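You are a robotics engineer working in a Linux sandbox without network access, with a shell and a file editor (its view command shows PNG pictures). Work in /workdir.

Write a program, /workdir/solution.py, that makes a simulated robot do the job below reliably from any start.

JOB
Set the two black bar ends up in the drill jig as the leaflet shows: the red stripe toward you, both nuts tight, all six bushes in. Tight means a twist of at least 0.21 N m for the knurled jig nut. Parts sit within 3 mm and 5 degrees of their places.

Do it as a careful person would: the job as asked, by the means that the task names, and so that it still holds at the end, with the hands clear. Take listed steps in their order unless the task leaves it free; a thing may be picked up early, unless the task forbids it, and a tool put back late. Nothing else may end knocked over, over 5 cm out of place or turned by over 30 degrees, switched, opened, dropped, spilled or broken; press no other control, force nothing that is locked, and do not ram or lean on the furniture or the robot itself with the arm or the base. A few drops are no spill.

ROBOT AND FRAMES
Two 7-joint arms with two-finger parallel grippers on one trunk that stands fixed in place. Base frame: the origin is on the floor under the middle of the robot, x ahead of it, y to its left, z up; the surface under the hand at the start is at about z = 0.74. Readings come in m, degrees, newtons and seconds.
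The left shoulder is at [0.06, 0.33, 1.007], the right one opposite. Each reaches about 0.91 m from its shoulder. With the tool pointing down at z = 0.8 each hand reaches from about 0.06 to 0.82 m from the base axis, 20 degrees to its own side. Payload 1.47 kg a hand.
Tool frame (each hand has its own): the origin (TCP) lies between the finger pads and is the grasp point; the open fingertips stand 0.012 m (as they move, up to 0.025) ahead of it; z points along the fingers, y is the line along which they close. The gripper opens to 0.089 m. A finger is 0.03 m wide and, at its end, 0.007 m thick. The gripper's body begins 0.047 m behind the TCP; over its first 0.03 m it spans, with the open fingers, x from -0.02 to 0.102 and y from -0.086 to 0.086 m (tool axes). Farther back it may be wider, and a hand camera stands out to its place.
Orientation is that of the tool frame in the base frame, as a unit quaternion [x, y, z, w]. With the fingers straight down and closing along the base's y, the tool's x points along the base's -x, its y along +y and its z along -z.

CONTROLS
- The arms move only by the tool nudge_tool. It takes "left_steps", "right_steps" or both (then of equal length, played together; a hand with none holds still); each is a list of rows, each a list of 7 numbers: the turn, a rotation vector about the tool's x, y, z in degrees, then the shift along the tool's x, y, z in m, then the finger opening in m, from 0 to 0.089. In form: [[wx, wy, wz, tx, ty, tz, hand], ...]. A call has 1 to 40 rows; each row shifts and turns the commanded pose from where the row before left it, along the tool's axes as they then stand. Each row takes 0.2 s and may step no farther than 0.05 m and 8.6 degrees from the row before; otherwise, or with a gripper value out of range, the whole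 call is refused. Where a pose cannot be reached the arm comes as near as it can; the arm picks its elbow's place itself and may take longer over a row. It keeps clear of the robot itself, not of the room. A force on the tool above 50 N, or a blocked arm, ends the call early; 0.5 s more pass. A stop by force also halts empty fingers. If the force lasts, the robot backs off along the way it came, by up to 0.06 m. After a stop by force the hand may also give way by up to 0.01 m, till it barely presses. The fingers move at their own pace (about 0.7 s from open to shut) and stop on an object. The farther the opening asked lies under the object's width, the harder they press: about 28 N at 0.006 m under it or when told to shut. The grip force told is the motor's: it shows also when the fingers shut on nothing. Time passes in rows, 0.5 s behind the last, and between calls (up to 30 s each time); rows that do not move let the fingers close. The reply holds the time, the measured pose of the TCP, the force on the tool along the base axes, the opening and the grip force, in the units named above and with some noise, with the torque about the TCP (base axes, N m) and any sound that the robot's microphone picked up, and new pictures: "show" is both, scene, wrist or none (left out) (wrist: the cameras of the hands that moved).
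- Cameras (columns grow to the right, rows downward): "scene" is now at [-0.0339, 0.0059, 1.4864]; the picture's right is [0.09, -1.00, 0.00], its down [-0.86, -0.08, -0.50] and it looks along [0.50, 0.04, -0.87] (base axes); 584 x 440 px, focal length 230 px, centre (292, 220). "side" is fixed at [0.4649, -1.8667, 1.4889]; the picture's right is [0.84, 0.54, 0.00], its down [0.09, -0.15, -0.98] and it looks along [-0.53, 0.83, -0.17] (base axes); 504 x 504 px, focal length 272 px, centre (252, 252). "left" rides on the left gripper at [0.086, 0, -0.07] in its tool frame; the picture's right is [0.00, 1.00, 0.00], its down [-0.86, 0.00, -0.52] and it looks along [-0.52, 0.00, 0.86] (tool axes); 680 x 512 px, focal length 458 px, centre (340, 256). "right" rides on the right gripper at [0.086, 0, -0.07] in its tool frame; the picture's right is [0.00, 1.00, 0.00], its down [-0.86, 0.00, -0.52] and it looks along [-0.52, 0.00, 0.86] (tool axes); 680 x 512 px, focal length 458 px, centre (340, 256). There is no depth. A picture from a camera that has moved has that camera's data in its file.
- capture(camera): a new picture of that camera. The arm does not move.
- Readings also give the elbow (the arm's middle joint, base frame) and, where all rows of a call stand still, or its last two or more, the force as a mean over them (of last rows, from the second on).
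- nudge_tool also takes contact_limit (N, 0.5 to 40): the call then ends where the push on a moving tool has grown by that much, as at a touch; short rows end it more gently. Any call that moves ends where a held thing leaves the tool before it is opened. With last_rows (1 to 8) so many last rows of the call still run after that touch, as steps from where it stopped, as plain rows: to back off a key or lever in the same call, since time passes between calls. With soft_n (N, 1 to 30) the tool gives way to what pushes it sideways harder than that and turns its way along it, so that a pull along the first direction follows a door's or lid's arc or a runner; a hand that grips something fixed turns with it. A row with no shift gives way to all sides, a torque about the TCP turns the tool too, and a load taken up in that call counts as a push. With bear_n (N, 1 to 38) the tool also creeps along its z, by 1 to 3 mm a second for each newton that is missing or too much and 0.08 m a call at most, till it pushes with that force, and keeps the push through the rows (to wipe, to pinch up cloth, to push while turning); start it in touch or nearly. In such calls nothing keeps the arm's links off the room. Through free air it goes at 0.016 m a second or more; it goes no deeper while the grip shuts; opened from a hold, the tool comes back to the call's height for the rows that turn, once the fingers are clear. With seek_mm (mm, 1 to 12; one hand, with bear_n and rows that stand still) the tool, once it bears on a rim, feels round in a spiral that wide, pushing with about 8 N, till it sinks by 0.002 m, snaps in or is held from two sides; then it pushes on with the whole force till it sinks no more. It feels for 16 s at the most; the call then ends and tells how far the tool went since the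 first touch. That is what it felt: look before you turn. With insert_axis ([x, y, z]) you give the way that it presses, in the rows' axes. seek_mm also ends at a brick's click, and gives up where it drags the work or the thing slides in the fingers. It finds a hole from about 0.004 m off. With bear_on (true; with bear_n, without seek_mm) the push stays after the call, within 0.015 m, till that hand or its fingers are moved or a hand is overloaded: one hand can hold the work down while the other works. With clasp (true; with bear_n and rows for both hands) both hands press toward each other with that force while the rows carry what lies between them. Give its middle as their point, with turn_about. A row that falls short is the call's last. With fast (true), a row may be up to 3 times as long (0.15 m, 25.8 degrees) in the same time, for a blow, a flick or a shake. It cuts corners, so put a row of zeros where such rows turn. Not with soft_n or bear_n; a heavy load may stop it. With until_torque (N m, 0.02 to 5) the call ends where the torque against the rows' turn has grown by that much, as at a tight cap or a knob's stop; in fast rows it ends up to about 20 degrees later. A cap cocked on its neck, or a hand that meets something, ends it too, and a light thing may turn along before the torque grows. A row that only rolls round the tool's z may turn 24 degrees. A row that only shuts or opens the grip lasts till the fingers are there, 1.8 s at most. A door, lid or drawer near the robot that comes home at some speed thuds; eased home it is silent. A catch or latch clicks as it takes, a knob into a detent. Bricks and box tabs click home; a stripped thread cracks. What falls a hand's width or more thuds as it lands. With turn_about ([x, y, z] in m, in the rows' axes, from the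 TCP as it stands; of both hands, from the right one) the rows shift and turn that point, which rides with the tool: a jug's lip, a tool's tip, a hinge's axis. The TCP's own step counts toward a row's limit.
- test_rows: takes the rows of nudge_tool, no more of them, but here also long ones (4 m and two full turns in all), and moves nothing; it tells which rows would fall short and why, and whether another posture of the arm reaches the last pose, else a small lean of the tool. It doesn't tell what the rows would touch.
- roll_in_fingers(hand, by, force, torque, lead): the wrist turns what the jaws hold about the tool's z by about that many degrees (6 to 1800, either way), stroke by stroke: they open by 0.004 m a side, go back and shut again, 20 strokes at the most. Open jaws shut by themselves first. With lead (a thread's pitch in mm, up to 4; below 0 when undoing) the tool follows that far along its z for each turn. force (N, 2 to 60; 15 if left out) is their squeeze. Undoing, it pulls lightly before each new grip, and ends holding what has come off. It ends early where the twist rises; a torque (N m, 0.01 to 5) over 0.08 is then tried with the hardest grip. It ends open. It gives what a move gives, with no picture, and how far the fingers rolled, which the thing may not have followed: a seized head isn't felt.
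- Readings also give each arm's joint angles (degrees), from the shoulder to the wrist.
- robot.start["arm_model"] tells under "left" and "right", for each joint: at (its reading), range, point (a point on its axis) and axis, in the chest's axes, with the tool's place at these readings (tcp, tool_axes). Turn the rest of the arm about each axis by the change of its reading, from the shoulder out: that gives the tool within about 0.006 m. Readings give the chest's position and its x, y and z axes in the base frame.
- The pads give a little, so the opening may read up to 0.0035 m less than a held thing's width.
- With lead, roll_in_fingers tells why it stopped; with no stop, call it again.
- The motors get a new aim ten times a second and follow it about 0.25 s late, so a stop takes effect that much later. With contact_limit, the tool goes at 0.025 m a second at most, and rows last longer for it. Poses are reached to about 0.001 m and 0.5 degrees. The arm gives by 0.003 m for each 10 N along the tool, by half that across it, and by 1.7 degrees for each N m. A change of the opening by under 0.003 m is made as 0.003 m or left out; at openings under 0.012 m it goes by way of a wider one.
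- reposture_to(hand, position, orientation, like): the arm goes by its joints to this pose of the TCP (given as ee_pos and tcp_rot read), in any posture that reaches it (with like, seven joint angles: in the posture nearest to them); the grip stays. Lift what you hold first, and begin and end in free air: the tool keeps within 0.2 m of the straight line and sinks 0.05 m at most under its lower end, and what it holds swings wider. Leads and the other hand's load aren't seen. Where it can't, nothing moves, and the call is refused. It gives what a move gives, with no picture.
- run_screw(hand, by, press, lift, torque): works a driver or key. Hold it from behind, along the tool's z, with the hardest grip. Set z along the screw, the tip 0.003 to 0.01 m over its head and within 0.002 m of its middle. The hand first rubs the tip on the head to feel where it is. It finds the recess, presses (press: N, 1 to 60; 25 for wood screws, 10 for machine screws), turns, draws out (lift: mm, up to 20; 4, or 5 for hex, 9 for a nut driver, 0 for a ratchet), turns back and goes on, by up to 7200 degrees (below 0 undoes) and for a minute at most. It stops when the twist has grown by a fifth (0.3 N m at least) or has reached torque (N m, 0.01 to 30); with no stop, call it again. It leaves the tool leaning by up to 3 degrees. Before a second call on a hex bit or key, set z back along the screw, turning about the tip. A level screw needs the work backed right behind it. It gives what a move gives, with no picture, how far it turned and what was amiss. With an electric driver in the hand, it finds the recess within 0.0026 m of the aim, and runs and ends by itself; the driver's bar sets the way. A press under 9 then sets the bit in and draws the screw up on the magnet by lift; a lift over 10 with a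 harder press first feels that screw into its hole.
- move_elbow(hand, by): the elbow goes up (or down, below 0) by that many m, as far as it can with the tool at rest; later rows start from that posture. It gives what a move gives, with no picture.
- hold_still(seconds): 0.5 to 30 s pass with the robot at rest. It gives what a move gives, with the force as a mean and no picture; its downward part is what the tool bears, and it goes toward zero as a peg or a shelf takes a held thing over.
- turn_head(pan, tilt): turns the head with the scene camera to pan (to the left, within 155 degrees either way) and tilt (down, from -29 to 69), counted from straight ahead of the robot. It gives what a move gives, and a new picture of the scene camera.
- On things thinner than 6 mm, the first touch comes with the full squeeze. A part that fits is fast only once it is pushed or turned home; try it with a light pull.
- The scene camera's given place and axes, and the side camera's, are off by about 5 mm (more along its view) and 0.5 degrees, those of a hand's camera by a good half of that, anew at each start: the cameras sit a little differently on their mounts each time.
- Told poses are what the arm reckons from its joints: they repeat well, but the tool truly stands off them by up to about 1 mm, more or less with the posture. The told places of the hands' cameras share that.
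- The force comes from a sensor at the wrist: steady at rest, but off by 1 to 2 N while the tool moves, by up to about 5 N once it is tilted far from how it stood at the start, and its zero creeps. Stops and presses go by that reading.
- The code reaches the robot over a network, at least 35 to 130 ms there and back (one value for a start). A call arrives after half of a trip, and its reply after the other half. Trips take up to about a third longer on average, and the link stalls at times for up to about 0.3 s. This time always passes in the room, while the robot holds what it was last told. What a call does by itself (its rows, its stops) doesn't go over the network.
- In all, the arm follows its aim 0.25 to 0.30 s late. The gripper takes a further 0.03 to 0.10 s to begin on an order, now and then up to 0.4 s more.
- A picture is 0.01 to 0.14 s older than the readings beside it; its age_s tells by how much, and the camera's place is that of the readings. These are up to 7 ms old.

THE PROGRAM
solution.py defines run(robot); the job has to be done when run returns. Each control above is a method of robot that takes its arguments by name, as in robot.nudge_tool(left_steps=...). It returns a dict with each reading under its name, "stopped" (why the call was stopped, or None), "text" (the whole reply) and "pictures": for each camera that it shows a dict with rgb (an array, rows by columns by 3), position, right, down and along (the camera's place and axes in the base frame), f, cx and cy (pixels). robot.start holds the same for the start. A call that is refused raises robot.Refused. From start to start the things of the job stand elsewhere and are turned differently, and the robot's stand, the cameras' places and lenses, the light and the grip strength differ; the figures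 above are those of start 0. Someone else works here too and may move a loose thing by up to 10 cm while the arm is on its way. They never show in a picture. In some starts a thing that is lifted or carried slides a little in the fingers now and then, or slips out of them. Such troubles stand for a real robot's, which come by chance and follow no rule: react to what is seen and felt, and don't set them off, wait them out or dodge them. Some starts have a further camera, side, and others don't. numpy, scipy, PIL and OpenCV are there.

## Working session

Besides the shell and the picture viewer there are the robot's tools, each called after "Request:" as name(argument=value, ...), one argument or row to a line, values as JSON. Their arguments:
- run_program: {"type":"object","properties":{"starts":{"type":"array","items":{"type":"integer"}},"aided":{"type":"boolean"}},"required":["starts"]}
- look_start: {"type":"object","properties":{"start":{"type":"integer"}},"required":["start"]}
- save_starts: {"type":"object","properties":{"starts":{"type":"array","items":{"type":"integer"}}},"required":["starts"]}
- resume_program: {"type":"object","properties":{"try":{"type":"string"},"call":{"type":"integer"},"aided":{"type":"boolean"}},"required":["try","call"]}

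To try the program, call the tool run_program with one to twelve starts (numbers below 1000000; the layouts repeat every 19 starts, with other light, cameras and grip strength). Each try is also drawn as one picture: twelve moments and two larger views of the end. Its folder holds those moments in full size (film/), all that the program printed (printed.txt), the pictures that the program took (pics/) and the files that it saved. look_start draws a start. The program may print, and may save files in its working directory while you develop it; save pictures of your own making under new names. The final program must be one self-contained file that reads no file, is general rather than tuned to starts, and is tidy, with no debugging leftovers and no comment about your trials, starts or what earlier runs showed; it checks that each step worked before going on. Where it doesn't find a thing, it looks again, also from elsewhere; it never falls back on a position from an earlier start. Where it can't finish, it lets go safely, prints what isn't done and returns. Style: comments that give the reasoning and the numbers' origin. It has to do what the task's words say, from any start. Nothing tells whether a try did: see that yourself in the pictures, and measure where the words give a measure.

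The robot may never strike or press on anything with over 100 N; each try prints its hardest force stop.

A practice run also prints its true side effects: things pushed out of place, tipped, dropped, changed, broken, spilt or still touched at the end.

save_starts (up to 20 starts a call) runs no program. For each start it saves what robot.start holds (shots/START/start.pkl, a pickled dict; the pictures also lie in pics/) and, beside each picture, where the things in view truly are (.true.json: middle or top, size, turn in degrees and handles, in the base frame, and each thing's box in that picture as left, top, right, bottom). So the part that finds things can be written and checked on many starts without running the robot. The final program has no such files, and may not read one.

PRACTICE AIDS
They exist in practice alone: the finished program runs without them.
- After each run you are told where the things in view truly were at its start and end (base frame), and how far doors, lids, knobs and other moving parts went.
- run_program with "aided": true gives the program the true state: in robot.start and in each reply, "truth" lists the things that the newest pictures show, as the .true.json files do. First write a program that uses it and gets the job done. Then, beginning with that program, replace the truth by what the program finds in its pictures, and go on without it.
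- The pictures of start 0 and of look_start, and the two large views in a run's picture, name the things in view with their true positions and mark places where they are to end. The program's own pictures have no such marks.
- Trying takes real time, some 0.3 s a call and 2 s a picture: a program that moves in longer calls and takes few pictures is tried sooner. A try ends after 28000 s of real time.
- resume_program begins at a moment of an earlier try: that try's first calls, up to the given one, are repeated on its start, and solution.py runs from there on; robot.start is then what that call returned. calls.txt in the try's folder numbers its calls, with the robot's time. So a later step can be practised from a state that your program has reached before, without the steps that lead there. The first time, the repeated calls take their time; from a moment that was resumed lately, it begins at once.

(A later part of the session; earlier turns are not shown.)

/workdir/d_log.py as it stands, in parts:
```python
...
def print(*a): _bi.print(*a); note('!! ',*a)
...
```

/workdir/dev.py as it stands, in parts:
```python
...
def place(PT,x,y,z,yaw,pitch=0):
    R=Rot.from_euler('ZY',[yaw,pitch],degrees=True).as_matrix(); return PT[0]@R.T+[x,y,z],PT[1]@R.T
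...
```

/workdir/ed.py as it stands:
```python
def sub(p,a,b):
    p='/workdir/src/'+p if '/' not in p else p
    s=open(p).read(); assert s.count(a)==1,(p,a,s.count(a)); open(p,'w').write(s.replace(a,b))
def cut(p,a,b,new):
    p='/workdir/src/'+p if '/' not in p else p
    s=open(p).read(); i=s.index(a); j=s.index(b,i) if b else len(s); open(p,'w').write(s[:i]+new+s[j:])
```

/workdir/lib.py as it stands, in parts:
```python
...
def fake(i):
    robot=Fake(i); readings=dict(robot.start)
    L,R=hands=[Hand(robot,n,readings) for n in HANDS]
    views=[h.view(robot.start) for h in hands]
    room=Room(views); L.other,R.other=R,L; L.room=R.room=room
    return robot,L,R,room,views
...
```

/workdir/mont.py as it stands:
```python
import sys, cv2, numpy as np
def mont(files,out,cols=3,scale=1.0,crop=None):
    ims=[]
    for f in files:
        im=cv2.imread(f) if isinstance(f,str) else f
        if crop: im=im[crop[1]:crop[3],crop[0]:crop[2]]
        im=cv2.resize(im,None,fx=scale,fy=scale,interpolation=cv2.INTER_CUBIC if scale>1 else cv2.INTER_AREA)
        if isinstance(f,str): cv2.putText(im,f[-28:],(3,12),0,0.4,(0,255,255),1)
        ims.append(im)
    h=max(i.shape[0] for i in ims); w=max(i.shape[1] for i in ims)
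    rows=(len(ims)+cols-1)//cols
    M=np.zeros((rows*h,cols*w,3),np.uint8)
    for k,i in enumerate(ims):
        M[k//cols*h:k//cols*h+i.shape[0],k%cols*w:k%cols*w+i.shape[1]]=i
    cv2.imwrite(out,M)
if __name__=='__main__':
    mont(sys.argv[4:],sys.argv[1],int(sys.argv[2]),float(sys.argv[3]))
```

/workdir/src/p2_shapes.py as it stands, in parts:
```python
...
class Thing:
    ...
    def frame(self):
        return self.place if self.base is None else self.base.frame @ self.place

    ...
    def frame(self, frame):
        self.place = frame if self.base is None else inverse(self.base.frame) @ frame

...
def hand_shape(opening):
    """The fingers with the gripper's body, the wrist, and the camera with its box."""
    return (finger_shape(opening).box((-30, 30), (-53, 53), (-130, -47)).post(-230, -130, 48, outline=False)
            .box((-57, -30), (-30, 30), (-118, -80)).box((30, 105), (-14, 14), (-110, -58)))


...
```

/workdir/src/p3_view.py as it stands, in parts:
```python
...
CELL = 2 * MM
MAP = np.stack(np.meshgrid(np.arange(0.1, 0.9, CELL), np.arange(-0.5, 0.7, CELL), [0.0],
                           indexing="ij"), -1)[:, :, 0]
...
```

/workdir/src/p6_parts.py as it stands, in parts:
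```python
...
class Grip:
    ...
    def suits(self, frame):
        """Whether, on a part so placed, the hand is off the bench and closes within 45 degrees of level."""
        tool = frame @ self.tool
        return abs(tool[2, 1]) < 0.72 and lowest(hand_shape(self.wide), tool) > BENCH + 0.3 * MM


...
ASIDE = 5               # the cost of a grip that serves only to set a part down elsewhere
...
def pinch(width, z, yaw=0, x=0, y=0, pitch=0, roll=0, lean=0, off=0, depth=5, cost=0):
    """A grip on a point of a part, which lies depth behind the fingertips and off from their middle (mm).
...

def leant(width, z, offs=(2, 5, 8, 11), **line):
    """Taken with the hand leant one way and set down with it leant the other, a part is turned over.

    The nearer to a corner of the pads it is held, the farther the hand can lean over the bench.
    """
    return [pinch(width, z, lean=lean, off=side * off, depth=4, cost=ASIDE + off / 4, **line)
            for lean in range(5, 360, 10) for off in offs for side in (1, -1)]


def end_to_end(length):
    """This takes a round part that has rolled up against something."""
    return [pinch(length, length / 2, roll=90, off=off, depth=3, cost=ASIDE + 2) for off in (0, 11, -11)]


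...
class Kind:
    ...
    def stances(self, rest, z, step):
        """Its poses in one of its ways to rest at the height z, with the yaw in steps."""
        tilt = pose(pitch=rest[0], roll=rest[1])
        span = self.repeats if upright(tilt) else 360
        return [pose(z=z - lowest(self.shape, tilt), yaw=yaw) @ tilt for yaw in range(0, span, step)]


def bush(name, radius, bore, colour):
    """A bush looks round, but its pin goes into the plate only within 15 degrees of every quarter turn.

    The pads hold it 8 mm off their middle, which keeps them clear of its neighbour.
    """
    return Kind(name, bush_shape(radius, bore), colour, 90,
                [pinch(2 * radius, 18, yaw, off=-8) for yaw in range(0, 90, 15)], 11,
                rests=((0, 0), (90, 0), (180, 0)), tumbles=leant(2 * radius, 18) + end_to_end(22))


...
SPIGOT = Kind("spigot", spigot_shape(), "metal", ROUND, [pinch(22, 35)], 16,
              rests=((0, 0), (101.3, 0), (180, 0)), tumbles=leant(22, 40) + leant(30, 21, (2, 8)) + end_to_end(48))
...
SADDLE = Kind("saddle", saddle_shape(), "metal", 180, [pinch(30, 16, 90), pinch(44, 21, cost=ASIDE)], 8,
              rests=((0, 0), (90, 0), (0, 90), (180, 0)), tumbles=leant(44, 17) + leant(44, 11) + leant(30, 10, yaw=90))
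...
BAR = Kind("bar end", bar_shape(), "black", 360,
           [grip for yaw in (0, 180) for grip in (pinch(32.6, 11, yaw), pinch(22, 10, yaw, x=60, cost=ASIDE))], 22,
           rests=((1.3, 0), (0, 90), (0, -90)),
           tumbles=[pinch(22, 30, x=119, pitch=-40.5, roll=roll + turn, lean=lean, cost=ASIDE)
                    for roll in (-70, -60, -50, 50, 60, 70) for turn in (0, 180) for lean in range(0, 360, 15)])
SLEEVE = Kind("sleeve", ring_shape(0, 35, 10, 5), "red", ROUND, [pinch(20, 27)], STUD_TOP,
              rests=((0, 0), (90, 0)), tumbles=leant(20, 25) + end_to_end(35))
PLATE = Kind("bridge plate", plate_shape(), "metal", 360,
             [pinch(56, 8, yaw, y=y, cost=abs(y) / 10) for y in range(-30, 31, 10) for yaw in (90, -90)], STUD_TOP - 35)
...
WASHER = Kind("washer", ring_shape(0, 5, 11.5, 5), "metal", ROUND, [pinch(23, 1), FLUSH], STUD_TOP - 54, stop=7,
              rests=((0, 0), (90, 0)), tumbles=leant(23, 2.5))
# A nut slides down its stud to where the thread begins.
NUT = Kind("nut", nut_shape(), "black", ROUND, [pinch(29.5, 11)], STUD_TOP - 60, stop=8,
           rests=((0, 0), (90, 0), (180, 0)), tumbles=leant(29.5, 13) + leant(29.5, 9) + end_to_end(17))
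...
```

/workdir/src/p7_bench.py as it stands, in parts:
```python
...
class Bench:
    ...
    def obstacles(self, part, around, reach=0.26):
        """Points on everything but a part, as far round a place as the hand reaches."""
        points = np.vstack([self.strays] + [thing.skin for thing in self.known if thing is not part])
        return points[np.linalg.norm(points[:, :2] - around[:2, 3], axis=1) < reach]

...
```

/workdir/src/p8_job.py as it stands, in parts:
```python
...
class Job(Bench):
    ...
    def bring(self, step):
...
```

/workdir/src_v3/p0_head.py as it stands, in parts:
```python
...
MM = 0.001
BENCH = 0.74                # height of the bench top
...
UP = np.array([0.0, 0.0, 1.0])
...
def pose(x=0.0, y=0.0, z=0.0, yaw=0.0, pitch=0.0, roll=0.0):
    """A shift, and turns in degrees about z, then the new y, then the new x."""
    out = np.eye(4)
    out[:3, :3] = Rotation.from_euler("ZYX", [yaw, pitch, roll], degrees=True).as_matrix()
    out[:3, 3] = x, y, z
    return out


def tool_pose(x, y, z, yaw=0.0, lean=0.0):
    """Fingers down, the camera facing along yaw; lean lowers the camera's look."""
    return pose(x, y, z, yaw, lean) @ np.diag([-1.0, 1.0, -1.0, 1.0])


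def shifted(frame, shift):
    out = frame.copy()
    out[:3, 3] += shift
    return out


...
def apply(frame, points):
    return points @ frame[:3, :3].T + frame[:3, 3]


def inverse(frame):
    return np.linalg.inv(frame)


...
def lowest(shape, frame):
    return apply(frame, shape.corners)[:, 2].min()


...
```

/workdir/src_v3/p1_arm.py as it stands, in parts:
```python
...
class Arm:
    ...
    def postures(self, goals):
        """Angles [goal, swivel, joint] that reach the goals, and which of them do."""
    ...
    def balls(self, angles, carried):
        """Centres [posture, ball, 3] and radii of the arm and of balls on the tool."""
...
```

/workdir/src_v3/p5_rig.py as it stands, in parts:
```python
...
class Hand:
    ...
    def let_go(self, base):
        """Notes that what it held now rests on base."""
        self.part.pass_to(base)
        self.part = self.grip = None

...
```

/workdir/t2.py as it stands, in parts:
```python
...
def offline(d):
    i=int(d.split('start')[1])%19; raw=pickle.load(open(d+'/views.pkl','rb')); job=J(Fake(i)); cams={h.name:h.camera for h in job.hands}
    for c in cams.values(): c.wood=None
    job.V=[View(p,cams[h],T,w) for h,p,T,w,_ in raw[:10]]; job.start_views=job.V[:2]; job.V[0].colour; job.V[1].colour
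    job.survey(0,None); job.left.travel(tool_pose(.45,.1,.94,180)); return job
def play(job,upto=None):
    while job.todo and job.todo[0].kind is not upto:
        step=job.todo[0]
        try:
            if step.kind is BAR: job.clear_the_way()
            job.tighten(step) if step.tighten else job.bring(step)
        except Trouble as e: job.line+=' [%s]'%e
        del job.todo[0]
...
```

```bash
cd /workdir && cat d_log.py lib.py t2.py ed.py e_drop.py
```

```text
# ---- development logging (not part of the final program)
import pickle as _pickle, sys as _sys, time as _time, io as _io, base64 as _b64, zlib as _zlib, builtins as _bi
_log=open('log.txt','w'); _views=[]; _fits=[]; _n=[0]; _robot=[None]
np.set_printoptions(precision=2,suppress=True,linewidth=200)
def note(*a): _bi.print(*a,file=_log,flush=True)
def print(*a): _bi.print(*a); note('!! ',*a)
def _six(T): return np.r_[T[:3,3]*1e3,Rotation.from_matrix(T[:3,:3]).as_rotvec(degrees=True)]
class _Spy:
    def __init__(s,robot): s._r=robot; s.start=robot.start; s.Refused=robot.Refused; s.job=None
    def __getattr__(s,control):
        def call(**k):
            name=k.get('hand') or ('left' if 'left_steps' in k else 'right')
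            try: r=getattr(s._r,control)(**k)
            except s.Refused as e: note('   REFUSED',control,e); raise
            _n[0]+=1
            rows=k.get(name+'_steps'); opts={a:b for a,b in k.items() if not a.endswith('_steps') and a not in('position','orientation','like','hand')}
            st=str(r['stopped'] or '').replace("the force on the tool changed by as much as was asked; the commanded pose now lies on the row's line, as far along as the tool got",'TOUCH')
            extra={a:b for a,b in r.items() if a not in('pictures','truth','text','stopped','time') and not a.startswith(('left_','right_','chest','head','stopped in')) and 'joints allow' not in a and b}
            note('   c%d %s %s%s %s t%.0f'%(_n[0],name[0],control[:5],len(rows) if rows else '',opts or '',r['time']),(np.array(r[name+'_ee_pos'])*1e3).round(1),'F',np.array(r[name+'_force']),'w%.1f'%(r[name+'_width']*1e3),'q3 %.0f'%r[name+'_joint angles'][2],'STOP '+st if st else '',extra or '')
            if control=='roll_in_fingers' and r['stopped'] and 'rose to' not in r['stopped']: note('   TEXT',r['text'][:600])
            return r
        return call
_view=Hand.view
def _lview(self,reply):
    v=_view(self,reply); v.n=len(_views); _views.append((self.name,reply['pictures'][self.name],self.tool,float(self.read('width')),reply.get('truth'))); return v
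Hand.view=_lview
_fit=fit
def _name(t): return t.kind.name if hasattr(t,'kind') else 'jig' if t.shape is JIG else 'block' if t.shape is BLOCK else '?'
def fit(thing,views,slack,others=(),pivot=None,**k):
    F=thing.frame; q=_fit(thing,views,slack,others,pivot,**k); P=F if pivot is None else pivot
    who=_sys._getframe(1).f_code.co_name
    if who in('refit','fit'): who=_sys._getframe(2).f_code.co_name
    _fits.append(dict(who=who,name=_name(thing),views=[v.n for v in views],before=F,after=thing.frame,pivot=pivot,slack=slack,mount=views[0].camera.mount,others=[(_name(o),o.frame) for o in others if o is not thing],share=q,k=k))
    if who not in('matches','match'): note('  f%d %s %s v%s share %.2f moved'%(len(_fits)-1,who,_name(thing),[v.n for v in views],q),_six(inverse(P)@thing.frame@inverse(F)@P),*(['agree %.2f'%agreement(thing,thing.kind.colour,views,others)] if who in() else []))
    return q
def _globals():
    G={k:v for k,v in globals().items() if isinstance(v,(Kind,Shape)) or (isinstance(v,type) and v.__module__==Job.__module__)}
    G.update({'step%d'%i:s for i,s in enumerate(STEPS)}); G.update({'shape '+s.kind.name:s.kind.shape for s in STEPS}); G['robot']=_robot[0]; return G
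class _P(_pickle.Pickler):
    def __init__(s,f): super().__init__(f); s.ids={id(v):k for k,v in _globals().items()}
    def persistent_id(s,o): return s.ids.get(id(o))
class _U(_pickle.Unpickler):
    def persistent_load(s,k): return _globals()[k]
def _wrap(cls,name):
    f=getattr(cls,name)
    def g(self,*a,**k):
        note('== %s'%name,*[str(x)+(str((x.frame[:3,3]*1e3).round(1)) if isinstance(x,Part) else '') for x in a if isinstance(x,(Part,Step))])
        if name=='carry_out' and self.vacant is not None:
            if self.vacant is not None: self.start_views=[]
            b=_io.BytesIO(); _P(b).dump(self); open('state_%d.z'%_n[0],'wb').write(_zlib.compress(b.getvalue())); note('   state',_n[0])
        r=f(self,*a,**k)
        if name=='survey': note('   stock',[(str(p),(p.frame[:3,3]*1e3).round().astype(int).tolist())+(() if upright(p.frame) else (p.frame[2,:3].round(2).tolist(),)) for p in self.parts if p.base is None])
        return r
    setattr(cls,name,g)
for _m in ('carry_out','reach_for','insert','put_down','survey','move_aside','free_hand'): _wrap(Job,_m)
_run=run
def run(robot):
    global Job
    robot=_robot[0]=_Spy(robot)
    if '_STATE' in globals():
        _n[0]=_CALL; job=_U(_io.BytesIO(_zlib.decompress(_b64.b64decode(_STATE)))).load(); job.left.readings.update(robot.start)
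        _new=Job.__new__; _init=Job.__init__
        Job.__init__=lambda self,robot: self.__dict__.update(job.__dict__)
    try: _run(robot)
    finally: _pickle.dump(_views,open('views.pkl','wb')); _pickle.dump(_fits,open('fits.pkl','wb'))
import glob,pickle,json,time,sys,os
for _f in sorted(glob.glob('/workdir/src/p*.py')): exec(compile(open(_f).read(),_f,'exec'))
from mont import mont
np.set_printoptions(precision=4,suppress=True,linewidth=170)
def tool_of(r,h):
    T=np.eye(4);T[:3,:3]=Rotation.from_quat(r[h+'_tcp_rot']).as_matrix();T[:3,3]=r[h+'_ee_pos'];return T
def start_views(i):
    st=pickle.load(open(f'/workdir/shots/{i}/start.pkl','rb'))
    return st,[View(st['pictures'][h],Camera(),tool_of(st,h),.089) for h in HANDS]
def bgr(v,g=.75): return (255*(np.clip(v.rgb,0,255)/255)**g).astype(np.uint8)[:,:,::-1].copy()
class Fake:
    """kinematic stand-in: reposture only"""
    class Refused(Exception): pass
    def __init__(s,i):
        s.start=pickle.load(open(f'/workdir/shots/{i}/start.pkl','rb')); s.state={k:v for k,v in s.start.items() if k!='pictures'}; s.n=0
    def reposture_to(s,hand,position,orientation,like):
        s.n+=1; s.state.update({hand+'_ee_pos':position,hand+'_tcp_rot':orientation,hand+'_joint angles':like,'stopped':None}); return dict(s.state)
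def fake(i):
    robot=Fake(i); readings=dict(robot.start)
    L,R=hands=[Hand(robot,n,readings) for n in HANDS]
    views=[h.view(robot.start) for h in hands]
    room=Room(views); L.other,R.other=R,L; L.room=R.room=room
    return robot,L,R,room,views
def load_views(path):
    raw=pickle.load(open(path,'rb')); cams={h:Camera() for h in HANDS}
    V=[View(p,cams[h],T,w) for h,p,T,w,_ in raw]
    truth={}
    for r in raw:
        for t in r[4] or []: truth[(t['name'],tuple(t['centre']))]=t
    return V,list(truth.values()),[r[0] for r in raw]
def mask_im(v):
    im=np.zeros(v.rgb.shape,np.uint8); im[v.mask('bench')]=(40,70,100); im[v.mask('beech')]=(0,200,200); im[v.mask('green')]=(0,160,0); im[v.mask('red')]=(0,0,255); im[v.mask('brass')]=(0,140,255)
    b,m=v.mask('black'),v.mask('metal'); im[b]=(255,0,0); im[m]=(255,255,255); im[b&m]=(255,150,150); return im
def overlay(v,things,others=(),z=1,crop=None,pad=30,g=.65):
    im=cv2.resize(bgr(v,g),None,fx=z,fy=z,interpolation=cv2.INTER_CUBIC); U=[]
    for t in things:
        P,_=visible_edges(v,t,others); uv=v.project(P)[0]; U.append(uv)
        for u,w in (uv+.5)*z-.5: cv2.circle(im,(int(round(u)),int(round(w))),1 if z>1 else 0,(0,255,0),-1)
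    if crop and len(np.vstack(U)):
        U=np.vstack(U); lo=np.maximum(U.min(0)-pad,0).astype(int)*z; hi=(U.max(0)+pad).astype(int)*z; im=im[lo[1]:hi[1],lo[0]:hi[0]]
    return im
def note(*a): pass
def job_for(d):
    i=int(d.split('start')[1].split('_')[0])%19; V,T,H=load_views(d+'/views.pkl')
    job=Job(Fake(i)); job.right.park(); job.room=job.left.room=job.right.room=Room(V[:2]); job.room.survey(V[:6])
    job.jig=Thing(JIG,search(JIG,'green',[pose(z=JIG_TOP,yaw=a) for a in range(-20,21,2)],V[2:6],[],job.room.area)[0])
    fit(job.jig,V[6:10],(10,10,0,0,0,2),reach=14,calibrate=True); job.take_stock(V[2:6]); job.left.travel(tool_pose(.45,.1,.94,180))
    return job,V,T
def map_im(job,z=1):
    im=np.zeros(job.room.area.shape+(3,),np.uint8); im[job.room.area]=(60,100,150)
    def put(P,c):
        ij=((P-MAP[0,0])[:,:2]/CELL).round().astype(int); k=(ij>=0).all(1)&(ij<im.shape[:2]).all(1); im[ij[k,0],ij[k,1]]=c if np.ndim(c)<2 else c[k]
    for th in job.known: put(th.skin,255)
    put(job.room.leaflets.data,(0,160,0))
    h=(job.strays[:,2]-BENCH)/.075; put(job.strays,np.c_[255*(1-h),0*h,255*h].astype(np.uint8))
    return cv2.resize(im[::-1,::-1].copy(),None,fx=z,fy=z,interpolation=cv2.INTER_NEAREST)
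class Run:
    def __init__(s,d):
        s.d=d=glob.glob(f'/workdir/runs/{d}*')[0] if '/' not in d else d
        s.raw=pickle.load(open(d+'/views.pkl','rb')); s.fits=pickle.load(open(d+'/fits.pkl','rb')); s.cams={h:Camera() for h in HANDS}; s.cache={}
        s.v(0).colour; s.v(1).colour
        for f in s.fits: s.cams[s.raw[f['views'][0]][0]].mount=f['mount']
    def v(s,n):
        if n not in s.cache: h,p,T,w,_=s.raw[n]; s.cache[n]=View(p,s.cams[h],T,w)
        return s.cache[n]
    def thing(s,name,F):
        K={s.kind.name:s.kind for s in STEPS}
        return Part(K[name],F) if name in K else Thing({'jig':JIG,'block':BLOCK}[name],F)
    def fit(s,i,which='after'):
        f=s.fits[i]; return s.thing(f['name'],f[which]),[s.v(n) for n in f['views']],[s.thing(*o) for o in f['others']]
    def show(s,i,z=3,crop=True,pad=25):
        t,V,O=s.fit(i); return overlay(V[-1],[t],O,z,crop,pad)
import io,zlib,__main__
def load_state(d,call,robot=None):
    f=glob.glob(f'/workdir/runs/{d}*/state_{call}.z')[0]; i=int(f.split('start')[1].split('/')[0].split('_')[0])%19; robot=robot or Fake(i)
    G={k:v for k,v in globals().items() if isinstance(v,(Kind,Shape,type))}
    G.update({'step%d'%i:s for i,s in enumerate(STEPS)}); G.update({'shape '+s.kind.name:s.kind.shape for s in STEPS}); G['robot']=robot
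    class U(pickle.Unpickler):
        def persistent_load(s,k): return G[k]
    job=U(io.BytesIO(zlib.decompress(open(f,'rb').read()))).load(); robot.state={k:v for k,v in job.left.readings.items() if k!='pictures'}
    return job
from lib import *
def note(*a): pass
class J(Job):
    line=''
    def reach_for(s,part,hand,grip,frame):
        part.frame=frame; s.change_to(hand); tool=frame@grip.tool
        s.left.robot.state[hand.name+'_width']=hand.readings[hand.name+'_width']=grip.wide
        hand.travel(at_height(tool,CARRY),tool)
    def calibrate(s):
        if s.hand is s.left and not s.jig_by: return Job.calibrate(s)
        s.jig_by[s.hand]=s.jig.frame; s.hand.travel(tool_pose(.42,.0,.94,180))
    def take(s,part,hand,grip,frame):
        s.reach_for(part,hand,grip,frame)
        G=part.kind.grips; k=[g is grip for g in G]; s.cur=part
        s.line+=' '+part.kind.name[:3]+':'+hand.name[0]+(str(k.index(True)) if any(k) else 'L%d'%round(np.degrees(np.arccos(-(frame@grip.tool)[2,2]))))
        s.left.robot.state[hand.name+'_width']=hand.readings[hand.name+'_width']=grip.width
        hand.part,hand.grip=part,grip; part.base=hand; part.place=inverse(grip.tool)
    def go(s,frame):
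        hand=s.hand; cost,frame=s.best_turn(hand,hand.part,frame,hand.grip); tool=frame@hand.grip.tool
        try: hand.travel(at_height(tool,CARRY),tool)
        finally: hand.let_go(None)
        return frame
    def put_down(s,spot):
        s.line+='>(%d,%d%s)'%(spot[0,3]*1e3,spot[1,3]*1e3,'' if upright(spot) else ' side'); s.cur.frame=s.go(spot)
    def insert(s,base,seat): f=s.go(base.frame@seat); s.cur.base=base; s.cur.frame=f
    def confirm(s,part,z,allowed): part.frame=at_height(part.frame,z+(allowed if part.kind is NUT else 0))
    def withdraw(s,*a): pass
    def tighten(s,step):
        nut=min((p for p in s.seated if p.kind is NUT),key=lambda part: distance(part.frame,s.jig.frame@step.seat)); c=s.plan(nut,nut.frame,nut.frame)
        s.line+=' T' if c else ' [noT]'
        if c: s.reach_for(nut,*c); nut.frame=at_height(nut.frame,(s.jig.frame@step.seat)[2,3])
    def overview(s,a): return s.V[2:6]
    def views_from(s,tools): return s.V[6:10]
def offline(d):
    i=int(d.split('start')[1])%19; raw=pickle.load(open(d+'/views.pkl','rb')); job=J(Fake(i)); cams={h.name:h.camera for h in job.hands}
    for c in cams.values(): c.wood=None
    job.V=[View(p,cams[h],T,w) for h,p,T,w,_ in raw[:10]]; job.start_views=job.V[:2]; job.V[0].colour; job.V[1].colour
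    job.survey(0,None); job.left.travel(tool_pose(.45,.1,.94,180)); return job
def play(job,upto=None):
    while job.todo and job.todo[0].kind is not upto:
        step=job.todo[0]
        try:
            if step.kind is BAR: job.clear_the_way()
            job.tighten(step) if step.tighten else job.bring(step)
        except Trouble as e: job.line+=' [%s]'%e
        del job.todo[0]
if __name__=='__main__':
  for d in sorted(glob.glob('runs/01[45]_start*')):
    i=int(d.split('start')[1])
    if len(sys.argv)>1 and str(i) not in sys.argv[1:]: continue
    t0=time.time(); job=offline(d); job.line='%d n%d: '%(i,len(job.parts)); play(job)
    print(job.line.replace(':l0','').replace(':l1','').replace(':l3',''),'%.0fs'%(time.time()-t0),flush=True)
def sub(p,a,b):
    p='/workdir/src/'+p if '/' not in p else p
    s=open(p).read(); assert s.count(a)==1,(p,a,s.count(a)); open(p,'w').write(s.replace(a,b))
def cut(p,a,b,new):
    p='/workdir/src/'+p if '/' not in p else p
    s=open(p).read(); i=s.index(a); j=s.index(b,i) if b else len(s); open(p,'w').write(s[:i]+new+s[j:])
def _insert(self, base, seat):
    hand, part = self.hand, self.hand.part
    depth = part.kind.depth; grip = hand.grip
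    view, frame = self.hover(base.frame @ seat, depth + 12)
    seat = inverse(base.frame) @ frame
    fit(base, [view], (1, 1, 0.5, 0, 0, 0.3), self.known)
    home = base.frame @ seat
    out = unit((home[:3,3] - hand.arm.shoulder) * (1,1,0)); side = np.cross(UP, out)
    rng = np.random.default_rng(1)
    def tool(h, r=0, t=0):
        tip = apply(part.place, np.zeros(3))
        T = (home @ grip.tool).copy(); T[:3,3] = home[:3,3] + (UP*(depth+h) + out*r + side*t)*MM - T[:3,:3] @ tip
        return T
    def state():
        d = (part.frame[:3,3] - home[:3,3]) / MM; F = hand.read('force')
        return 'r %5.2f t %5.2f h %5.2f F %4.1f %4.1f %4.1f' % (d@out, d@side, d[2]-depth, F@out, F@side, F[2])
    def go(T, still=1, **k):
        rows, hand.aim = hand.rows_to(T, 2*MM), T
        hand.nudge(rows + [np.zeros(6)]*still, **k)
    def true_z():
        hand.look()
        near = [t for t in _views[-1][4] if 'bush' in t['name'] and np.linalg.norm(np.array(t['centre'][:2]) - home[:2,3]) < 0.05]
        return [(np.array(t['centre'])*1e3).round(1).tolist() for t in near]
    for i in range(24):
        r, t = rng.uniform(-0.7, 0.7, 2)
        go(tool(2.0, r, t)); a = state()
        go(tool(-2.5, r, t)); b = state()
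        hand.let_go(base); hand.set_fingers(grip.wide)
        z = true_z()
        note('#', i, a[:15], '|', b, '|', z)
        if not z: break
        up = z[0][2] - 807
        if abs(up) > 13: break
        go(shifted(home @ grip.tool, UP*max(up, 0)*MM))
        hand.set_fingers(grip.shut)
        hand.part, hand.grip = part, grip; part.base = hand; part.place = inverse(grip.tool)
        go(tool(6))
        self.see_hold(); note('# hold', _six(grip.tool @ part.place))
    raise SystemExit
Job.insert = _insert
_work = Job.work
def work(self):
    try: _work(self)
    except SystemExit: pass
Job.work = work
```

```bash
cd /workdir && cat > t12.py <<'EOF'
from t2 import *
import copy
rng=np.random.default_rng(int(sys.argv[1]))
starts=sys.argv[2].split(',')
kinds=[SPIGOT,SADDLE,BAR,SLEEVE,WASHER,NUT,SMALL,LARGE]
if len(sys.argv)>3: kinds=[k for k in kinds if k.name[:3] in sys.argv[3].split(',')]
for s in starts:
    d=glob.glob(f'runs/01[45]_start{s}')[0]
    job=offline(d)
    for kind in kinds:
        job.line=''; play(job,kind)
        for rest in kind.rests[1:]+((kind.rests[0],) if kind in (WASHER,SMALL) else ()):
            for rep in range(2):
                part=[p for p in job.parts if p.kind is kind][0]
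                saved=[(p,p.base,p.place.copy()) for p in job.parts]; parts=list(job.parts); seated=list(job.seated)
                st=kind.stances(rest,BENCH,15); pts=cKDTree(job.obstacles(part,job.jig.frame,1)[:,:2])
                while True:
                    c=job.jig.frame[:3,3]*(1,1,0)+np.r_[rng.uniform(-.15,.12),rng.uniform(-.1,.35),0]
                    F=shifted(st[rng.integers(len(st))],c); sk=apply(F,kind.shape.skin)
                    ij=((sk-MAP[0,0])[:,:2]/CELL).round().astype(int)
                    if (ij>=0).all() and (ij<job.room.area.shape).all() and job.room.area[ij[:,0],ij[:,1]].all() and pts.query(sk[:,:2])[0].min()>.002: break
                gap=pts.query(sk[:,:2])[0].min()
                part.base=None; part.frame=F; job.parts=[p for p in parts if p.kind is not kind]+[part]
                job.parts=parts; others=[p for p in parts if p.kind is kind and p is not part]
                for o in others: o.kind=PLATE if False else o.kind
                job.line=''; t0=time.time()
                # force choice of this part
                for o in others: o.kind=Kind('x',o.shape,'metal',360,[],0)
                try: job.bring(job.todo[0]); res='ok'
                except Trouble as e:
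                    res='FAIL '+str(e)
                    if job.hand.part: job.hand.let_go(None)
                for o in others: o.kind=kind
                print(s,kind.name,rest,(c[:2]*1e3).round(),'gap %.0f'%(gap*1e3),res,job.line,'%.0fs'%(time.time()-t0),flush=True)
                job.parts=parts; job.seated=seated
                for p,b,pl in saved: p.base=b; p.place=pl
EOF
export OPENBLAS_NUM_THREADS=1; (timeout 560 python3 t12.py 1 19 > o1.txt 2>&1 &) ; timeout 560 python3 t12.py 2 23 > o2.txt 2>&1; sleep 2; cat o1.txt o2.txt
```

```text
19 spigot (101.3, 0) [445. 438.] gap 57 ok  spi:lL56>(440,280) spi:l0 3s
23 spigot (101.3, 0) [332. 280.] gap 30 ok  spi:lL56>(480,280) spi:l0 3s
23 spigot (101.3, 0) [382. 306.] gap 20 ok  spi:lL56>(480,280) spi:l0 2s
Traceback (most recent call last):
  File "/workdir/t12.py", line 14, in <module>
    part=[p for p in job.parts if p.kind is kind][0]
         ~~~~~~~~~~~~~~~~~~~~~~~~~~~~~~~~~~~~~~~~^^^
IndexError: list index out of range
```

```bash
cd /workdir && pkill -f t12.py; sed -i 's/job.parts=parts; others=/job.parts=list(parts); job.seated=list(seated); others=/' t12.py
export OPENBLAS_NUM_THREADS=1; (timeout 560 python3 t12.py 1 19 > o1.txt 2>&1 &) ; timeout 560 python3 t12.py 2 23 > o2.txt 2>&1; sleep 20; cat o1.txt o2.txt
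```

```text
19 spigot (101.3, 0) [445. 438.] gap 57 ok  spi:lL56>(440,280) spi:l0 3s
19 spigot (101.3, 0) [563. 151.] gap 39 ok  spi:lL14>(600,200 side) spi:lL56>(440,280) spi:l0 14s
19 spigot (180, 0) [572. 443.] gap 89 ok  spi:lL55>(600,200 side) spi:lL56>(440,280) spi:l0 9s
19 spigot (180, 0) [351. 447.] gap 5 ok  spi:lL55>(600,200 side) spi:lL56>(440,280) spi:l0 9s
19 saddle (90, 0) [555.  28.] gap 7 FAIL no hand can take the saddle  5s
19 saddle (90, 0) [480. 394.] gap 34 ok  sad:lL25>(340,-19 side) sad:lL55>(600,260) sad:l0 35s
19 saddle (0, 90) [377. 388.] gap 7 ok  sad:lL15>(340,-19 side) sad:lL55>(600,260) sad:l0 10s
19 saddle (0, 90) [347. 379.] gap 8 ok  sad:lL5>(340,-19 side) sad:lL55>(600,260) sad:l0 9s
19 saddle (180, 0) [544. 223.] gap 5 ok  sad:lL25>(340,-19 side) sad:lL55>(600,260) sad:l0 5s
19 saddle (180, 0) [502. 386.] gap 10 ok  sad:lL35>(340,-19 side) sad:lL55>(600,260) sad:l0 6s
19 bar end (0, 90) [314. 313.] gap 31 FAIL no hand can take the bar end  8s
19 bar end (0, 90) [530. 409.] gap 29 FAIL no hand can take the bar end  10s
19 bar end (0, -90) [364. 384.] gap 3 FAIL no hand can take the bar end  13s
19 bar end (0, -90) [576. 120.] gap 24 FAIL no hand can take the bar end  11s
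19 sleeve (90, 0) [513. 324.] gap 73 ok  sle:lL25>(580,220) sle:l0 3s
19 sleeve (90, 0) [342. 179.] gap 17 ok  sle:lL5>(460,260 side) sle:lL25>(580,220) sle:l0 10s
19 washer (90, 0) [466. 388.] gap 109 FAIL no hand can take the washer  57s
19 washer (90, 0) [392. 270.] gap 52 FAIL no hand can take the washer  58s
19 washer (0, 0) [516. 366.] gap 136 ok  was:l1 1s
19 washer (0, 0) [512. 279.] gap 57 ok  was:l1 1s
23 spigot (101.3, 0) [332. 280.] gap 30 ok  spi:lL56>(480,280) spi:l0 3s
23 spigot (101.3, 0) [382. 306.] gap 20 ok  spi:lL56>(480,280) spi:l0 3s
23 spigot (180, 0) [479. 446.] gap 55 ok  spi:lL55>(480,260 side) spi:lL16>(420,280) spi:l0 8s
23 spigot (180, 0) [401. 240.] gap 15 ok  spi:lL55>(480,260 side) spi:lL16>(420,280) spi:l0 11s
23 saddle (90, 0) [557. 222.] gap 14 ok  sad:lL5>(460,260 side) sad:lL35>(400,280) sad:l0 13s
23 saddle (90, 0) [362. 408.] gap 20 ok  sad:lL25>(600,220) sad:l0 2s
23 saddle (0, 90) [537. 300.] gap 32 ok  sad:lL35>(400,280) sad:l0 1s
23 saddle (0, 90) [417. 243.] gap 17 ok  sad:lL55>(400,280) sad:l0 1s
23 saddle (180, 0) [549. 286.] gap 55 ok  sad:lL65>(580,220 side) sad:lL35>(400,280) sad:l0 6s
23 saddle (180, 0) [399. 246.] gap 11 ok  sad:lL25>(540,280 side) sad:lL25>(600,220) sad:l0 5s
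23 bar end (0, 90) [570. 277.] gap 50 FAIL no hand can take the bar end  9s
23 bar end (0, 90) [439. 289.] gap 31 FAIL no hand can take the bar end  13s
23 bar end (0, -90) [444. 432.] gap 35 FAIL no hand can take the bar end  14s
23 bar end (0, -90) [494. 260.] gap 24 FAIL no hand can take the bar end  15s
23 sleeve (90, 0) [573. 211.] gap 43 ok  sle:lL25>(580,220) sle:l0 3s
23 sleeve (90, 0) [406. 246.] gap 7 ok  sle:lL15>(460,260 side) sle:lL25>(580,220) sle:l0 8s
23 washer (90, 0) [348. 105.] gap 41 FAIL no hand can take the washer  44s
23 washer (90, 0) [567.  37.] gap 23 FAIL no hand can take the washer  16s
23 washer (0, 0) [460. 357.] gap 60 ok  was:l1 1s
23 washer (0, 0) [325.  93.] gap 31 ok  was:l1 1s
23 nut (90, 0) [431. 311.] gap 74 ok  nut:lL35>(460,280) nut:l0 4s
23 nut (90, 0) [551. 400.] gap 128 ok  nut:lL5>(460,-39 side) nut:lL35>(460,280) nut:l0 22s
23 nut (180, 0) [322. 450.] gap 53 ok  nut:rL65>(460,280 side) nut:lL35>(460,280) nut:l0 8s
23 nut (180, 0) [428. 372.] gap 25 ok  nut:lL65>(460,280 side) nut:lL35>(460,280) nut:l0 8s
23 small bush (90, 0) [455. 367.] gap 134 ok  sma:lL5>(340,120 side) sma:lL65>(340,120) sma:l2 7s
23 small bush (90, 0) [417. 449.] gap 198 ok  sma:lL5>(340,120 side) sma:lL65>(340,120) sma:l2 7s
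23 small bush (180, 0) [569.  30.] gap 32 FAIL no hand can take the small bush  2s
23 small bush (180, 0) [546. 262.] gap 52 FAIL no hand can take the small bush  2s
23 small bush (0, 0) [360. 257.] gap 53 ok  sma:l2 1s
23 small bush (0, 0) [386.  58.] gap 3 FAIL no hand can take the small bush  2s
23 large bush (90, 0) [552. 312.] gap 102 ok  lar:lL5>(340,100 side) lar:lL65>(340,120) lar:l4 8s
23 large bush (90, 0) [363. 126.] gap 11 ok  lar:lL0>(340,100 side) lar:lL65>(340,120) lar:l4 5s
23 large bush (180, 0) [569. 435.] gap 218 FAIL no hand can take the large bush  2s
23 large bush (180, 0) [466. 292.] gap 74 FAIL no hand can take the large bush  2s
```

```bash
cd /workdir && pkill -f t12.py; export OPENBLAS_NUM_THREADS=1; cat > t13.py <<'EOF'
from t2 import *
print(len(BAR.tumbles),len(BAR.fallen_grips))
up=BAR.stances(BAR.rests[0],BENCH,360)[0]
for rest in BAR.rests[1:]:
    side=BAR.stances(rest,BENCH,360)[0]
    print(rest,side)
    for g in BAR.fallen_grips:
        a,b=g.suits(side),g.suits(up)
        if a and b: print('both',(side@g.tool)[2,:3],(up@g.tool)[2,:3])
    print(sum(g.suits(side) for g in BAR.fallen_grips),sum(g.suits(up) for g in BAR.fallen_grips))
for K in (SMALL,LARGE,WASHER):
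    print(K.name,len(K.tumbles),len(K.fallen_grips))
    S=[K.stances(r,BENCH,360)[0] for r in K.rests]
    for i in range(len(S)):
        for j in range(i):
            print(K.rests[i],K.rests[j],sum(any(g.suits(S[i]@t) for t in K.turns) and any(g.suits(S[j]@t) for t in K.turns) for g in K.fallen_grips))
EOF
python3 t13.py
```

```text
288 204
(0, 90) [[ 1.      0.      0.      0.    ]
 [ 0.      0.     -1.      0.    ]
 [ 0.      1.      0.      0.7563]
 [ 0.      0.      0.      1.    ]]
16 56
(0, -90) [[ 1.      0.      0.      0.    ]
 [ 0.      0.      1.      0.    ]
 [ 0.     -1.      0.      0.7563]
 [ 0.      0.      0.      1.    ]]
16 56
small bush 291 291
(90, 0) (0, 0) 1
(180, 0) (0, 0) 0
(180, 0) (90, 0) 0
large bush 291 291
(90, 0) (0, 0) 1
(180, 0) (0, 0) 0
(180, 0) (90, 0) 0
washer 288 288
(90, 0) (0, 0) 0
```

```bash
cd /workdir && export OPENBLAS_NUM_THREADS=1; cat > t13.py <<'EOF'
from t2 import *
up=BAR.stances(BAR.rests[0],BENCH,360)[0]
side=pose(pitch=2.3)@pose(roll=90); side=shifted(side,UP*(BENCH-lowest(BAR.shape,side)))
print((apply(side,np.array([[98,0,12.5],[133,0,42],[0,0,12]])*MM)[:,2]-BENCH)/MM)
out=[]
for s in (20,28,34):
  x,z=98.2+.76*s,12.5+.65*s
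  for roll in range(-180,180,10):
    for lean in range(0,360,10):
      for off in (0,4,-4,8,-8):
        g=pinch(22,z,x=x,pitch=-40.5,roll=roll,lean=lean,off=off)
        a,b=side@g.tool,up@g.tool
        if abs(a[2,1])>.8 or abs(b[2,1])>.8 or a[2,2]>0 or b[2,2]>0: continue
        la,lb=[(lowest(hand_shape(g.wide),t)-BENCH)/MM for t in (a,b)]
        if min(la,lb)>-1: out.append((round(min(la,lb),1),s,roll,lean,off,round(la,1),round(lb,1),round(b[2,1],2),round(np.degrees(np.arccos(-a[2,2]))),round(np.degrees(np.arccos(-b[2,2]))),round(hand_shape(g.width+2*MM).gap(apply(inverse(g.tool),BAR.shape.skin))/MM,1)))
for o in sorted(out)[::-1][:30]: print(*o)
EOF
python3 t13.py
```

```text
[12.354  10.9493 16.2869]
2.3 34 -90 60 -8 2.3 5.7 -0.77 62 57 1.0
1.9 28 -90 60 -8 2.5 1.9 -0.77 62 57 1.0
0.6 34 -90 50 -8 2.3 0.6 -0.77 52 61 1.0
0.0 34 100 140 8 0.0 3.0 0.76 42 59 1.1
0.0 34 -80 40 -8 0.0 3.0 -0.76 42 59 1.1
-0.0 28 -80 60 -8 -0.0 4.5 -0.76 62 52 1.1
-0.0 28 -80 50 -8 -0.0 2.3 -0.76 52 55 1.1
-0.2 34 -80 60 -8 -0.2 8.3 -0.76 62 52 1.1
-0.2 34 -80 50 -8 -0.2 6.1 -0.76 52 55 1.1
-0.5 20 -80 60 -8 0.2 -0.5 -0.76 62 52 1.1
-0.8 34 -90 50 -4 -0.8 2.2 -0.77 52 61 1.0
-0.8 28 100 140 8 0.2 -0.8 0.76 42 59 1.1
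-0.8 28 -80 40 -8 0.2 -0.8 -0.76 42 59 1.1
```

```bash
cd /workdir && export OPENBLAS_NUM_THREADS=1; python3 - <<'EOF'
from ed import *
sub('p6_parts.py','''closes within 45 degrees of level."""
        tool = frame @ self.tool
        return abs(tool[2, 1]) < 0.72 and''','''closes within 52 degrees of level."""
        tool = frame @ self.tool
        return abs(tool[2, 1]) < 0.79 and''')
cut('p6_parts.py','''           rests=((1.3, 0), (0, 90), (0, -90)),''','''SLEEVE =''','''           rests=((1.3, 0), (2.3, 90), (2.3, -90)),
           tumbles=[pinch(22, 12.5, yaw, x=60, roll=roll, cost=ASIDE) for yaw in (0, 180) for roll in (90, -90)]
           + [pinch(22, 33, x=122, pitch=-40.5, roll=roll, lean=lean, off=off, cost=ASIDE)
              for roll in (90, -90) for lean in (60, 120, -60, -120) for off in (8, -8)])
''')
sub('p6_parts.py','''def leant(width, z, offs=(2, 5, 8, 11), **line):''','''def leant(width, z, offs=(2, 5, 8, 11), cost=ASIDE, **line):''')
sub('p6_parts.py','''cost=ASIDE + off / 4, **line)''','''cost=cost + off / 4, **line)''')
sub('p6_parts.py','''tumbles=leant(23, 2.5))''','''tumbles=leant(23, 2.5, cost=0))''')
sub('p6_parts.py','''rests=((0, 0), (90, 0), (180, 0)), tumbles=leant(2 * radius, 18) + end_to_end(22))''','''rests=((0, 0), (90, 0), (180, 0)),
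                tumbles=leant(2 * radius, 18) + leant(2 * radius - 4, 4, (8, 11)) + end_to_end(22))''')
EOF
sed -i 's/for rep in range(2)/for rep in range(3)/; s/while True:/for _ in range(3000):/' t12.py
(timeout 500 python3 t12.py 1 19 bar,was,sma > o1.txt 2>&1 &) ; timeout 500 python3 t12.py 2 23 bar,was,lar > o2.txt 2>&1; sleep 30; cat o1.txt o2.txt
```

```text
19 bar end (2.3, 90) [445. 438.] gap 39 ok  bar:lL2>(560,-99 side) bar:lL62>(520,-59) bar:l2 5s
19 bar end (2.3, 90) [503. 254.] gap 6 ok  bar:lL2>(560,-99 side) bar:lL62>(520,-59) bar:l2 5s
19 bar end (2.3, 90) [555.  28.] gap 6 ok  bar:lL62>(520,-59) bar:l2 2s
19 bar end (2.3, -90) [445. 240.] gap 11 FAIL no hand can take the bar end  3s
19 bar end (2.3, -90) [347. 379.] gap 5 ok  bar:lL2>(520,-39 side) bar:lL62>(520,-59) bar:l2 5s
19 bar end (2.3, -90) [364. 384.] gap 3 ok  bar:lL2>(520,-39 side) bar:lL62>(520,-59) bar:l2 5s
19 washer (90, 0) [324. 382.] gap 10 FAIL no hand can take the washer  2s
19 washer (90, 0) [309. 128.] gap 33 FAIL the left arm finds no clear way to [0.48  0.207 0.91 ]  was:lL15 11s
19 washer (90, 0) [410. 337.] gap 85 FAIL the left arm finds no clear way to [0.48  0.207 0.91 ]  was:lL15 9s
19 washer (0, 0) [541. 295.] gap 76 ok  was:l1 1s
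19 washer (0, 0) [576. 120.] gap 15 FAIL no hand can take the washer  1s
19 washer (0, 0) [377.  43.] gap 7 FAIL no hand can take the washer  1s
19 small bush (90, 0) [377. 354.] gap 111 ok  sma:lL5>(340,120 side) sma:lL65>(340,120) sma:l2 9s
19 small bush (90, 0) [342. 179.] gap 50 ok  sma:lL5>(340,120 side) sma:lL65>(340,120) sma:l2 10s
19 small bush (90, 0) [421. 309.] gap 88 ok  sma:lL5>(340,120 side) sma:lL65>(340,120) sma:l2 9s
19 small bush (180, 0) [466. 388.] gap 141 ok  sma:lL25>(340,120 side) sma:lL65>(340,120) sma:l2 5s
19 small bush (180, 0) [362. 138.] gap 24 ok  sma:lL25>(340,120 side) sma:lL65>(340,120) sma:l2 5s
19 small bush (180, 0) [392. 270.] gap 54 ok  sma:lL25>(340,120 side) sma:lL65>(340,120) sma:l2 5s
19 small bush (0, 0) [570. 359.] gap 89 ok  sma:l1 1s
19 small bush (0, 0) [512. 279.] gap 63 ok  sma:l3 1s
19 small bush (0, 0) [555. 321.] gap 110 ok  sma:l3 1s
23 bar end (2.3, 90) [382. 306.] gap 72 FAIL no hand can take the bar end  6s
23 bar end (2.3, 90) [479. 446.] gap 47 FAIL no hand can take the bar end  6s
23 bar end (2.3, 90) [399. 246.] gap 9 FAIL no hand can take the bar end  5s
23 bar end (2.3, -90) [570. 277.] gap 60 ok  bar:lL2>(360,300 side) bar:lL62>(380,280) bar:l2 7s
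23 bar end (2.3, -90) [439. 289.] gap 28 ok  bar:lL2>(360,300 side) bar:lL62>(380,280) bar:l2 7s
23 bar end (2.3, -90) [444. 432.] gap 35 ok  bar:lL2>(360,300 side) bar:lL62>(380,280) bar:l2 7s
23 washer (90, 0) [463. 288.] gap 73 FAIL the left arm finds no clear way to [0.488 0.208 0.91 ]  was:lL5 4s
23 washer (90, 0) [444. 444.] gap 35 FAIL the left arm finds no clear way to [0.484 0.205 0.91 ]  was:lL15 6s
23 washer (90, 0) [494. 260.] gap 47 FAIL the left arm finds no clear way to [0.484 0.205 0.91 ]  was:lL15 8s
23 washer (0, 0) [319. 144.] gap 25 ok  was:l1 1s
23 washer (0, 0) [558. 363.] gap 144 ok  was:l1 1s
23 washer (0, 0) [311. 144.] gap 18 ok  was:l1 1s
23 large bush (90, 0) [310. 383.] gap 77 ok  lar:lL15>(340,100 side) lar:lL65>(340,120) lar:l4 8s
23 large bush (90, 0) [323. 452.] gap 156 ok  lar:lL5>(340,100 side) lar:lL65>(340,120) lar:l4 8s
23 large bush (90, 0) [364. 208.] gap 13 ok  lar:lL0>(340,100 side) lar:lL65>(340,120) lar:l4 7s
23 large bush (180, 0) [389. 286.] gap 68 ok  lar:lL25>(340,100 side) lar:lL65>(340,120) lar:l4 5s
23 large bush (180, 0) [553. 443.] gap 227 ok  lar:lL25>(340,100 side) lar:lL65>(340,120) lar:l4 5s
23 large bush (180, 0) [324. 104.] gap 33 ok  lar:lL25>(340,100 side) lar:lL65>(340,120) lar:l4 5s
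```

```bash
cd /workdir && export OPENBLAS_NUM_THREADS=1; cat > t13.py <<'EOF'
from t2 import *
r,L,R,room,v=fake(0)
for lean in (0,-30,-45,-56,-65):
  for yaw in (0,45,90,135,180,225,270,315):
    T=tool_pose(.45,.2,.75,yaw,lean); a,g=L.arm.postures([T])
    c,rad=L.balls(a[g])
    if g.any(): print(lean,yaw,((c[:,:12,2]-rad[:12]).min(1)*1e3-740).round(), ((c[:,12,2]-rad[12]).min()*1e3-740).round(), ((c[0,:13,:]-T[:3,3])@T[:3,2])[8:].round(2))
EOF
python3 t13.py
```

```text
0 0 [177. 177. 177. 177. 177. 177. 177. 177.] 144.0 [-0.31 -0.25 -0.25 -0.25 -0.18]
0 45 [177. 177. 177. 177. 177. 177. 177. 177. 177.] 144.0 [-0.31 -0.25 -0.25 -0.25 -0.18]
0 90 [177. 177. 177. 177. 177. 177. 177. 177. 177.] 144.0 [-0.31 -0.25 -0.25 -0.25 -0.18]
0 135 [177. 177. 177. 177. 177. 177. 177. 177. 177.] 144.0 [-0.31 -0.25 -0.25 -0.25 -0.18]
0 180 [177. 177. 177. 177. 177. 177. 177. 177. 177.] 144.0 [-0.31 -0.25 -0.25 -0.25 -0.18]
0 225 [177. 177. 177. 177. 177. 177. 177. 177. 177.] 144.0 [-0.31 -0.25 -0.25 -0.25 -0.18]
0 270 [177. 177. 177. 177. 177. 177. 177. 177. 177.] 144.0 [-0.31 -0.25 -0.25 -0.25 -0.18]
0 315 [177. 177. 177. 177. 177. 177. 177. 177.] 144.0 [-0.31 -0.25 -0.25 -0.25 -0.18]
-30 0 [174. 174. 173. 168. 160. 123. 151.] 120.0 [-0.32 -0.25 -0.25 -0.25 -0.18]
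-30 45 [174. 175. 171. 174. 166. 174. 146. 174.] 120.0 [-0.31 -0.25 -0.25 -0.25 -0.18]
-30 90 [174. 174. 174. 173. 169. 173. 152. 172. 133.] 120.0 [-0.29 -0.25 -0.25 -0.25 -0.18]
-30 135 [173. 172. 173. 172. 174. 171. 173. 170. 160.] 120.0 [-0.28 -0.25 -0.25 -0.25 -0.18]
-30 180 [171. 171. 172. 170. 172. 169. 173. 168. 174.] 120.0 [-0.28 -0.25 -0.25 -0.25 -0.18]
-30 225 [170. 169. 170. 169. 171. 168. 171. 164. 172.] 120.0 [-0.29 -0.25 -0.25 -0.25 -0.18]
-30 270 [169. 169. 169. 168. 169. 168. 169. 169.] 120.0 [-0.3  -0.25 -0.25 -0.25 -0.18]
-30 315 [169. 169. 169. 170. 169. 168. 168. 168.] 120.0 [-0.32 -0.25 -0.25 -0.25 -0.18]
-45 0 [134. 134. 133.  79. 132.  88. 129.] 91.0 [-0.31 -0.25 -0.25 -0.25 -0.18]
-45 45 [135. 135. 135. 135. 136. 135. 136. 136.] 91.0 [-0.3  -0.25 -0.25 -0.25 -0.18]
-45 90 [135. 135. 136. 134. 137. 133. 113. 133.  85.] 91.0 [-0.27 -0.25 -0.25 -0.25 -0.18]
-45 135 [134. 133. 135. 132. 136. 131. 137. 130. 121.] 91.0 [-0.25 -0.25 -0.25 -0.25 -0.18]
-45 180 [132. 131. 133. 130. 133. 129. 134. 128. 135.] 91.0 [-0.25 -0.25 -0.25 -0.25 -0.18]
-45 225 [130. 129. 131. 129. 131. 128. 132. 118. 133.] 91.0 [-0.27 -0.25 -0.25 -0.25 -0.18]
-45 270 [130. 130. 130. 129. 130. 128. 130. 130.] 91.0 [-0.29 -0.25 -0.25 -0.25 -0.18]
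-45 315 [131. 131. 130. 132. 130. 135. 129.] 91.0 [-0.31 -0.25 -0.25 -0.25 -0.18]
-56 0 [97. 97. 96. 95. 92.] 65.0 [-0.29 -0.25 -0.25 -0.25 -0.18]
-56 45 [ 98.  98.  98.  98.  99.  98. 100.] 65.0 [-0.29 -0.25 -0.25 -0.25 -0.18]
-56 90 [ 99.  98.  99.  97. 101.  97.  78.  96.  45.] 65.0 [-0.26 -0.25 -0.25 -0.25 -0.18]
-56 135 [ 97.  96.  98.  95. 100.  94. 101.  94.  85.] 65.0 [-0.24 -0.25 -0.25 -0.25 -0.18]
-56 180 [95. 94. 96. 93. 97. 92. 98. 91. 99.] 65.0 [-0.23 -0.25 -0.25 -0.25 -0.18]
-56 225 [93. 93. 94. 92. 95. 90. 96. 83. 96.] 65.0 [-0.26 -0.25 -0.25 -0.25 -0.18]
-56 270 [94. 93. 94. 93. 94. 91. 94. 93.] 65.0 [-0.28 -0.25 -0.25 -0.25 -0.18]
-56 315 [95. 96. 95. 96. 94. 99.] 65.0 [-0.29 -0.25 -0.25 -0.25 -0.18]
-65 0 [62. 63. 62. 60.] 40.0 [-0.28 -0.25 -0.25 -0.25 -0.18]
-65 45 [64. 64. 64. 64. 65. 64. 67.] 40.0 [-0.28 -0.25 -0.25 -0.25 -0.18]
-65 90 [65. 64. 66. 64. 67. 63. 44. 63. 11.] 40.0 [-0.25 -0.25 -0.25 -0.25 -0.18]
-65 135 [64. 63. 65. 62. 66. 61. 67. 60. 52.] 40.0 [-0.22 -0.25 -0.25 -0.25 -0.18]
-65 180 [61. 60. 62. 59. 63. 58. 65. 57. 65.] 40.0 [-0.22 -0.25 -0.25 -0.25 -0.18]
-65 225 [60. 59. 61. 57. 61. 56. 62. 55. 62.] 40.0 [-0.25 -0.25 -0.25 -0.25 -0.18]
-65 270 [60. 60. 60. 59. 61. 56. 60.] 40.0 [-0.27 -0.25 -0.25 -0.25 -0.18]
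-65 315 [62. 63. 61. 64. 60. 67.] 40.0 [-0.28 -0.25 -0.25 -0.25 -0.18]
```

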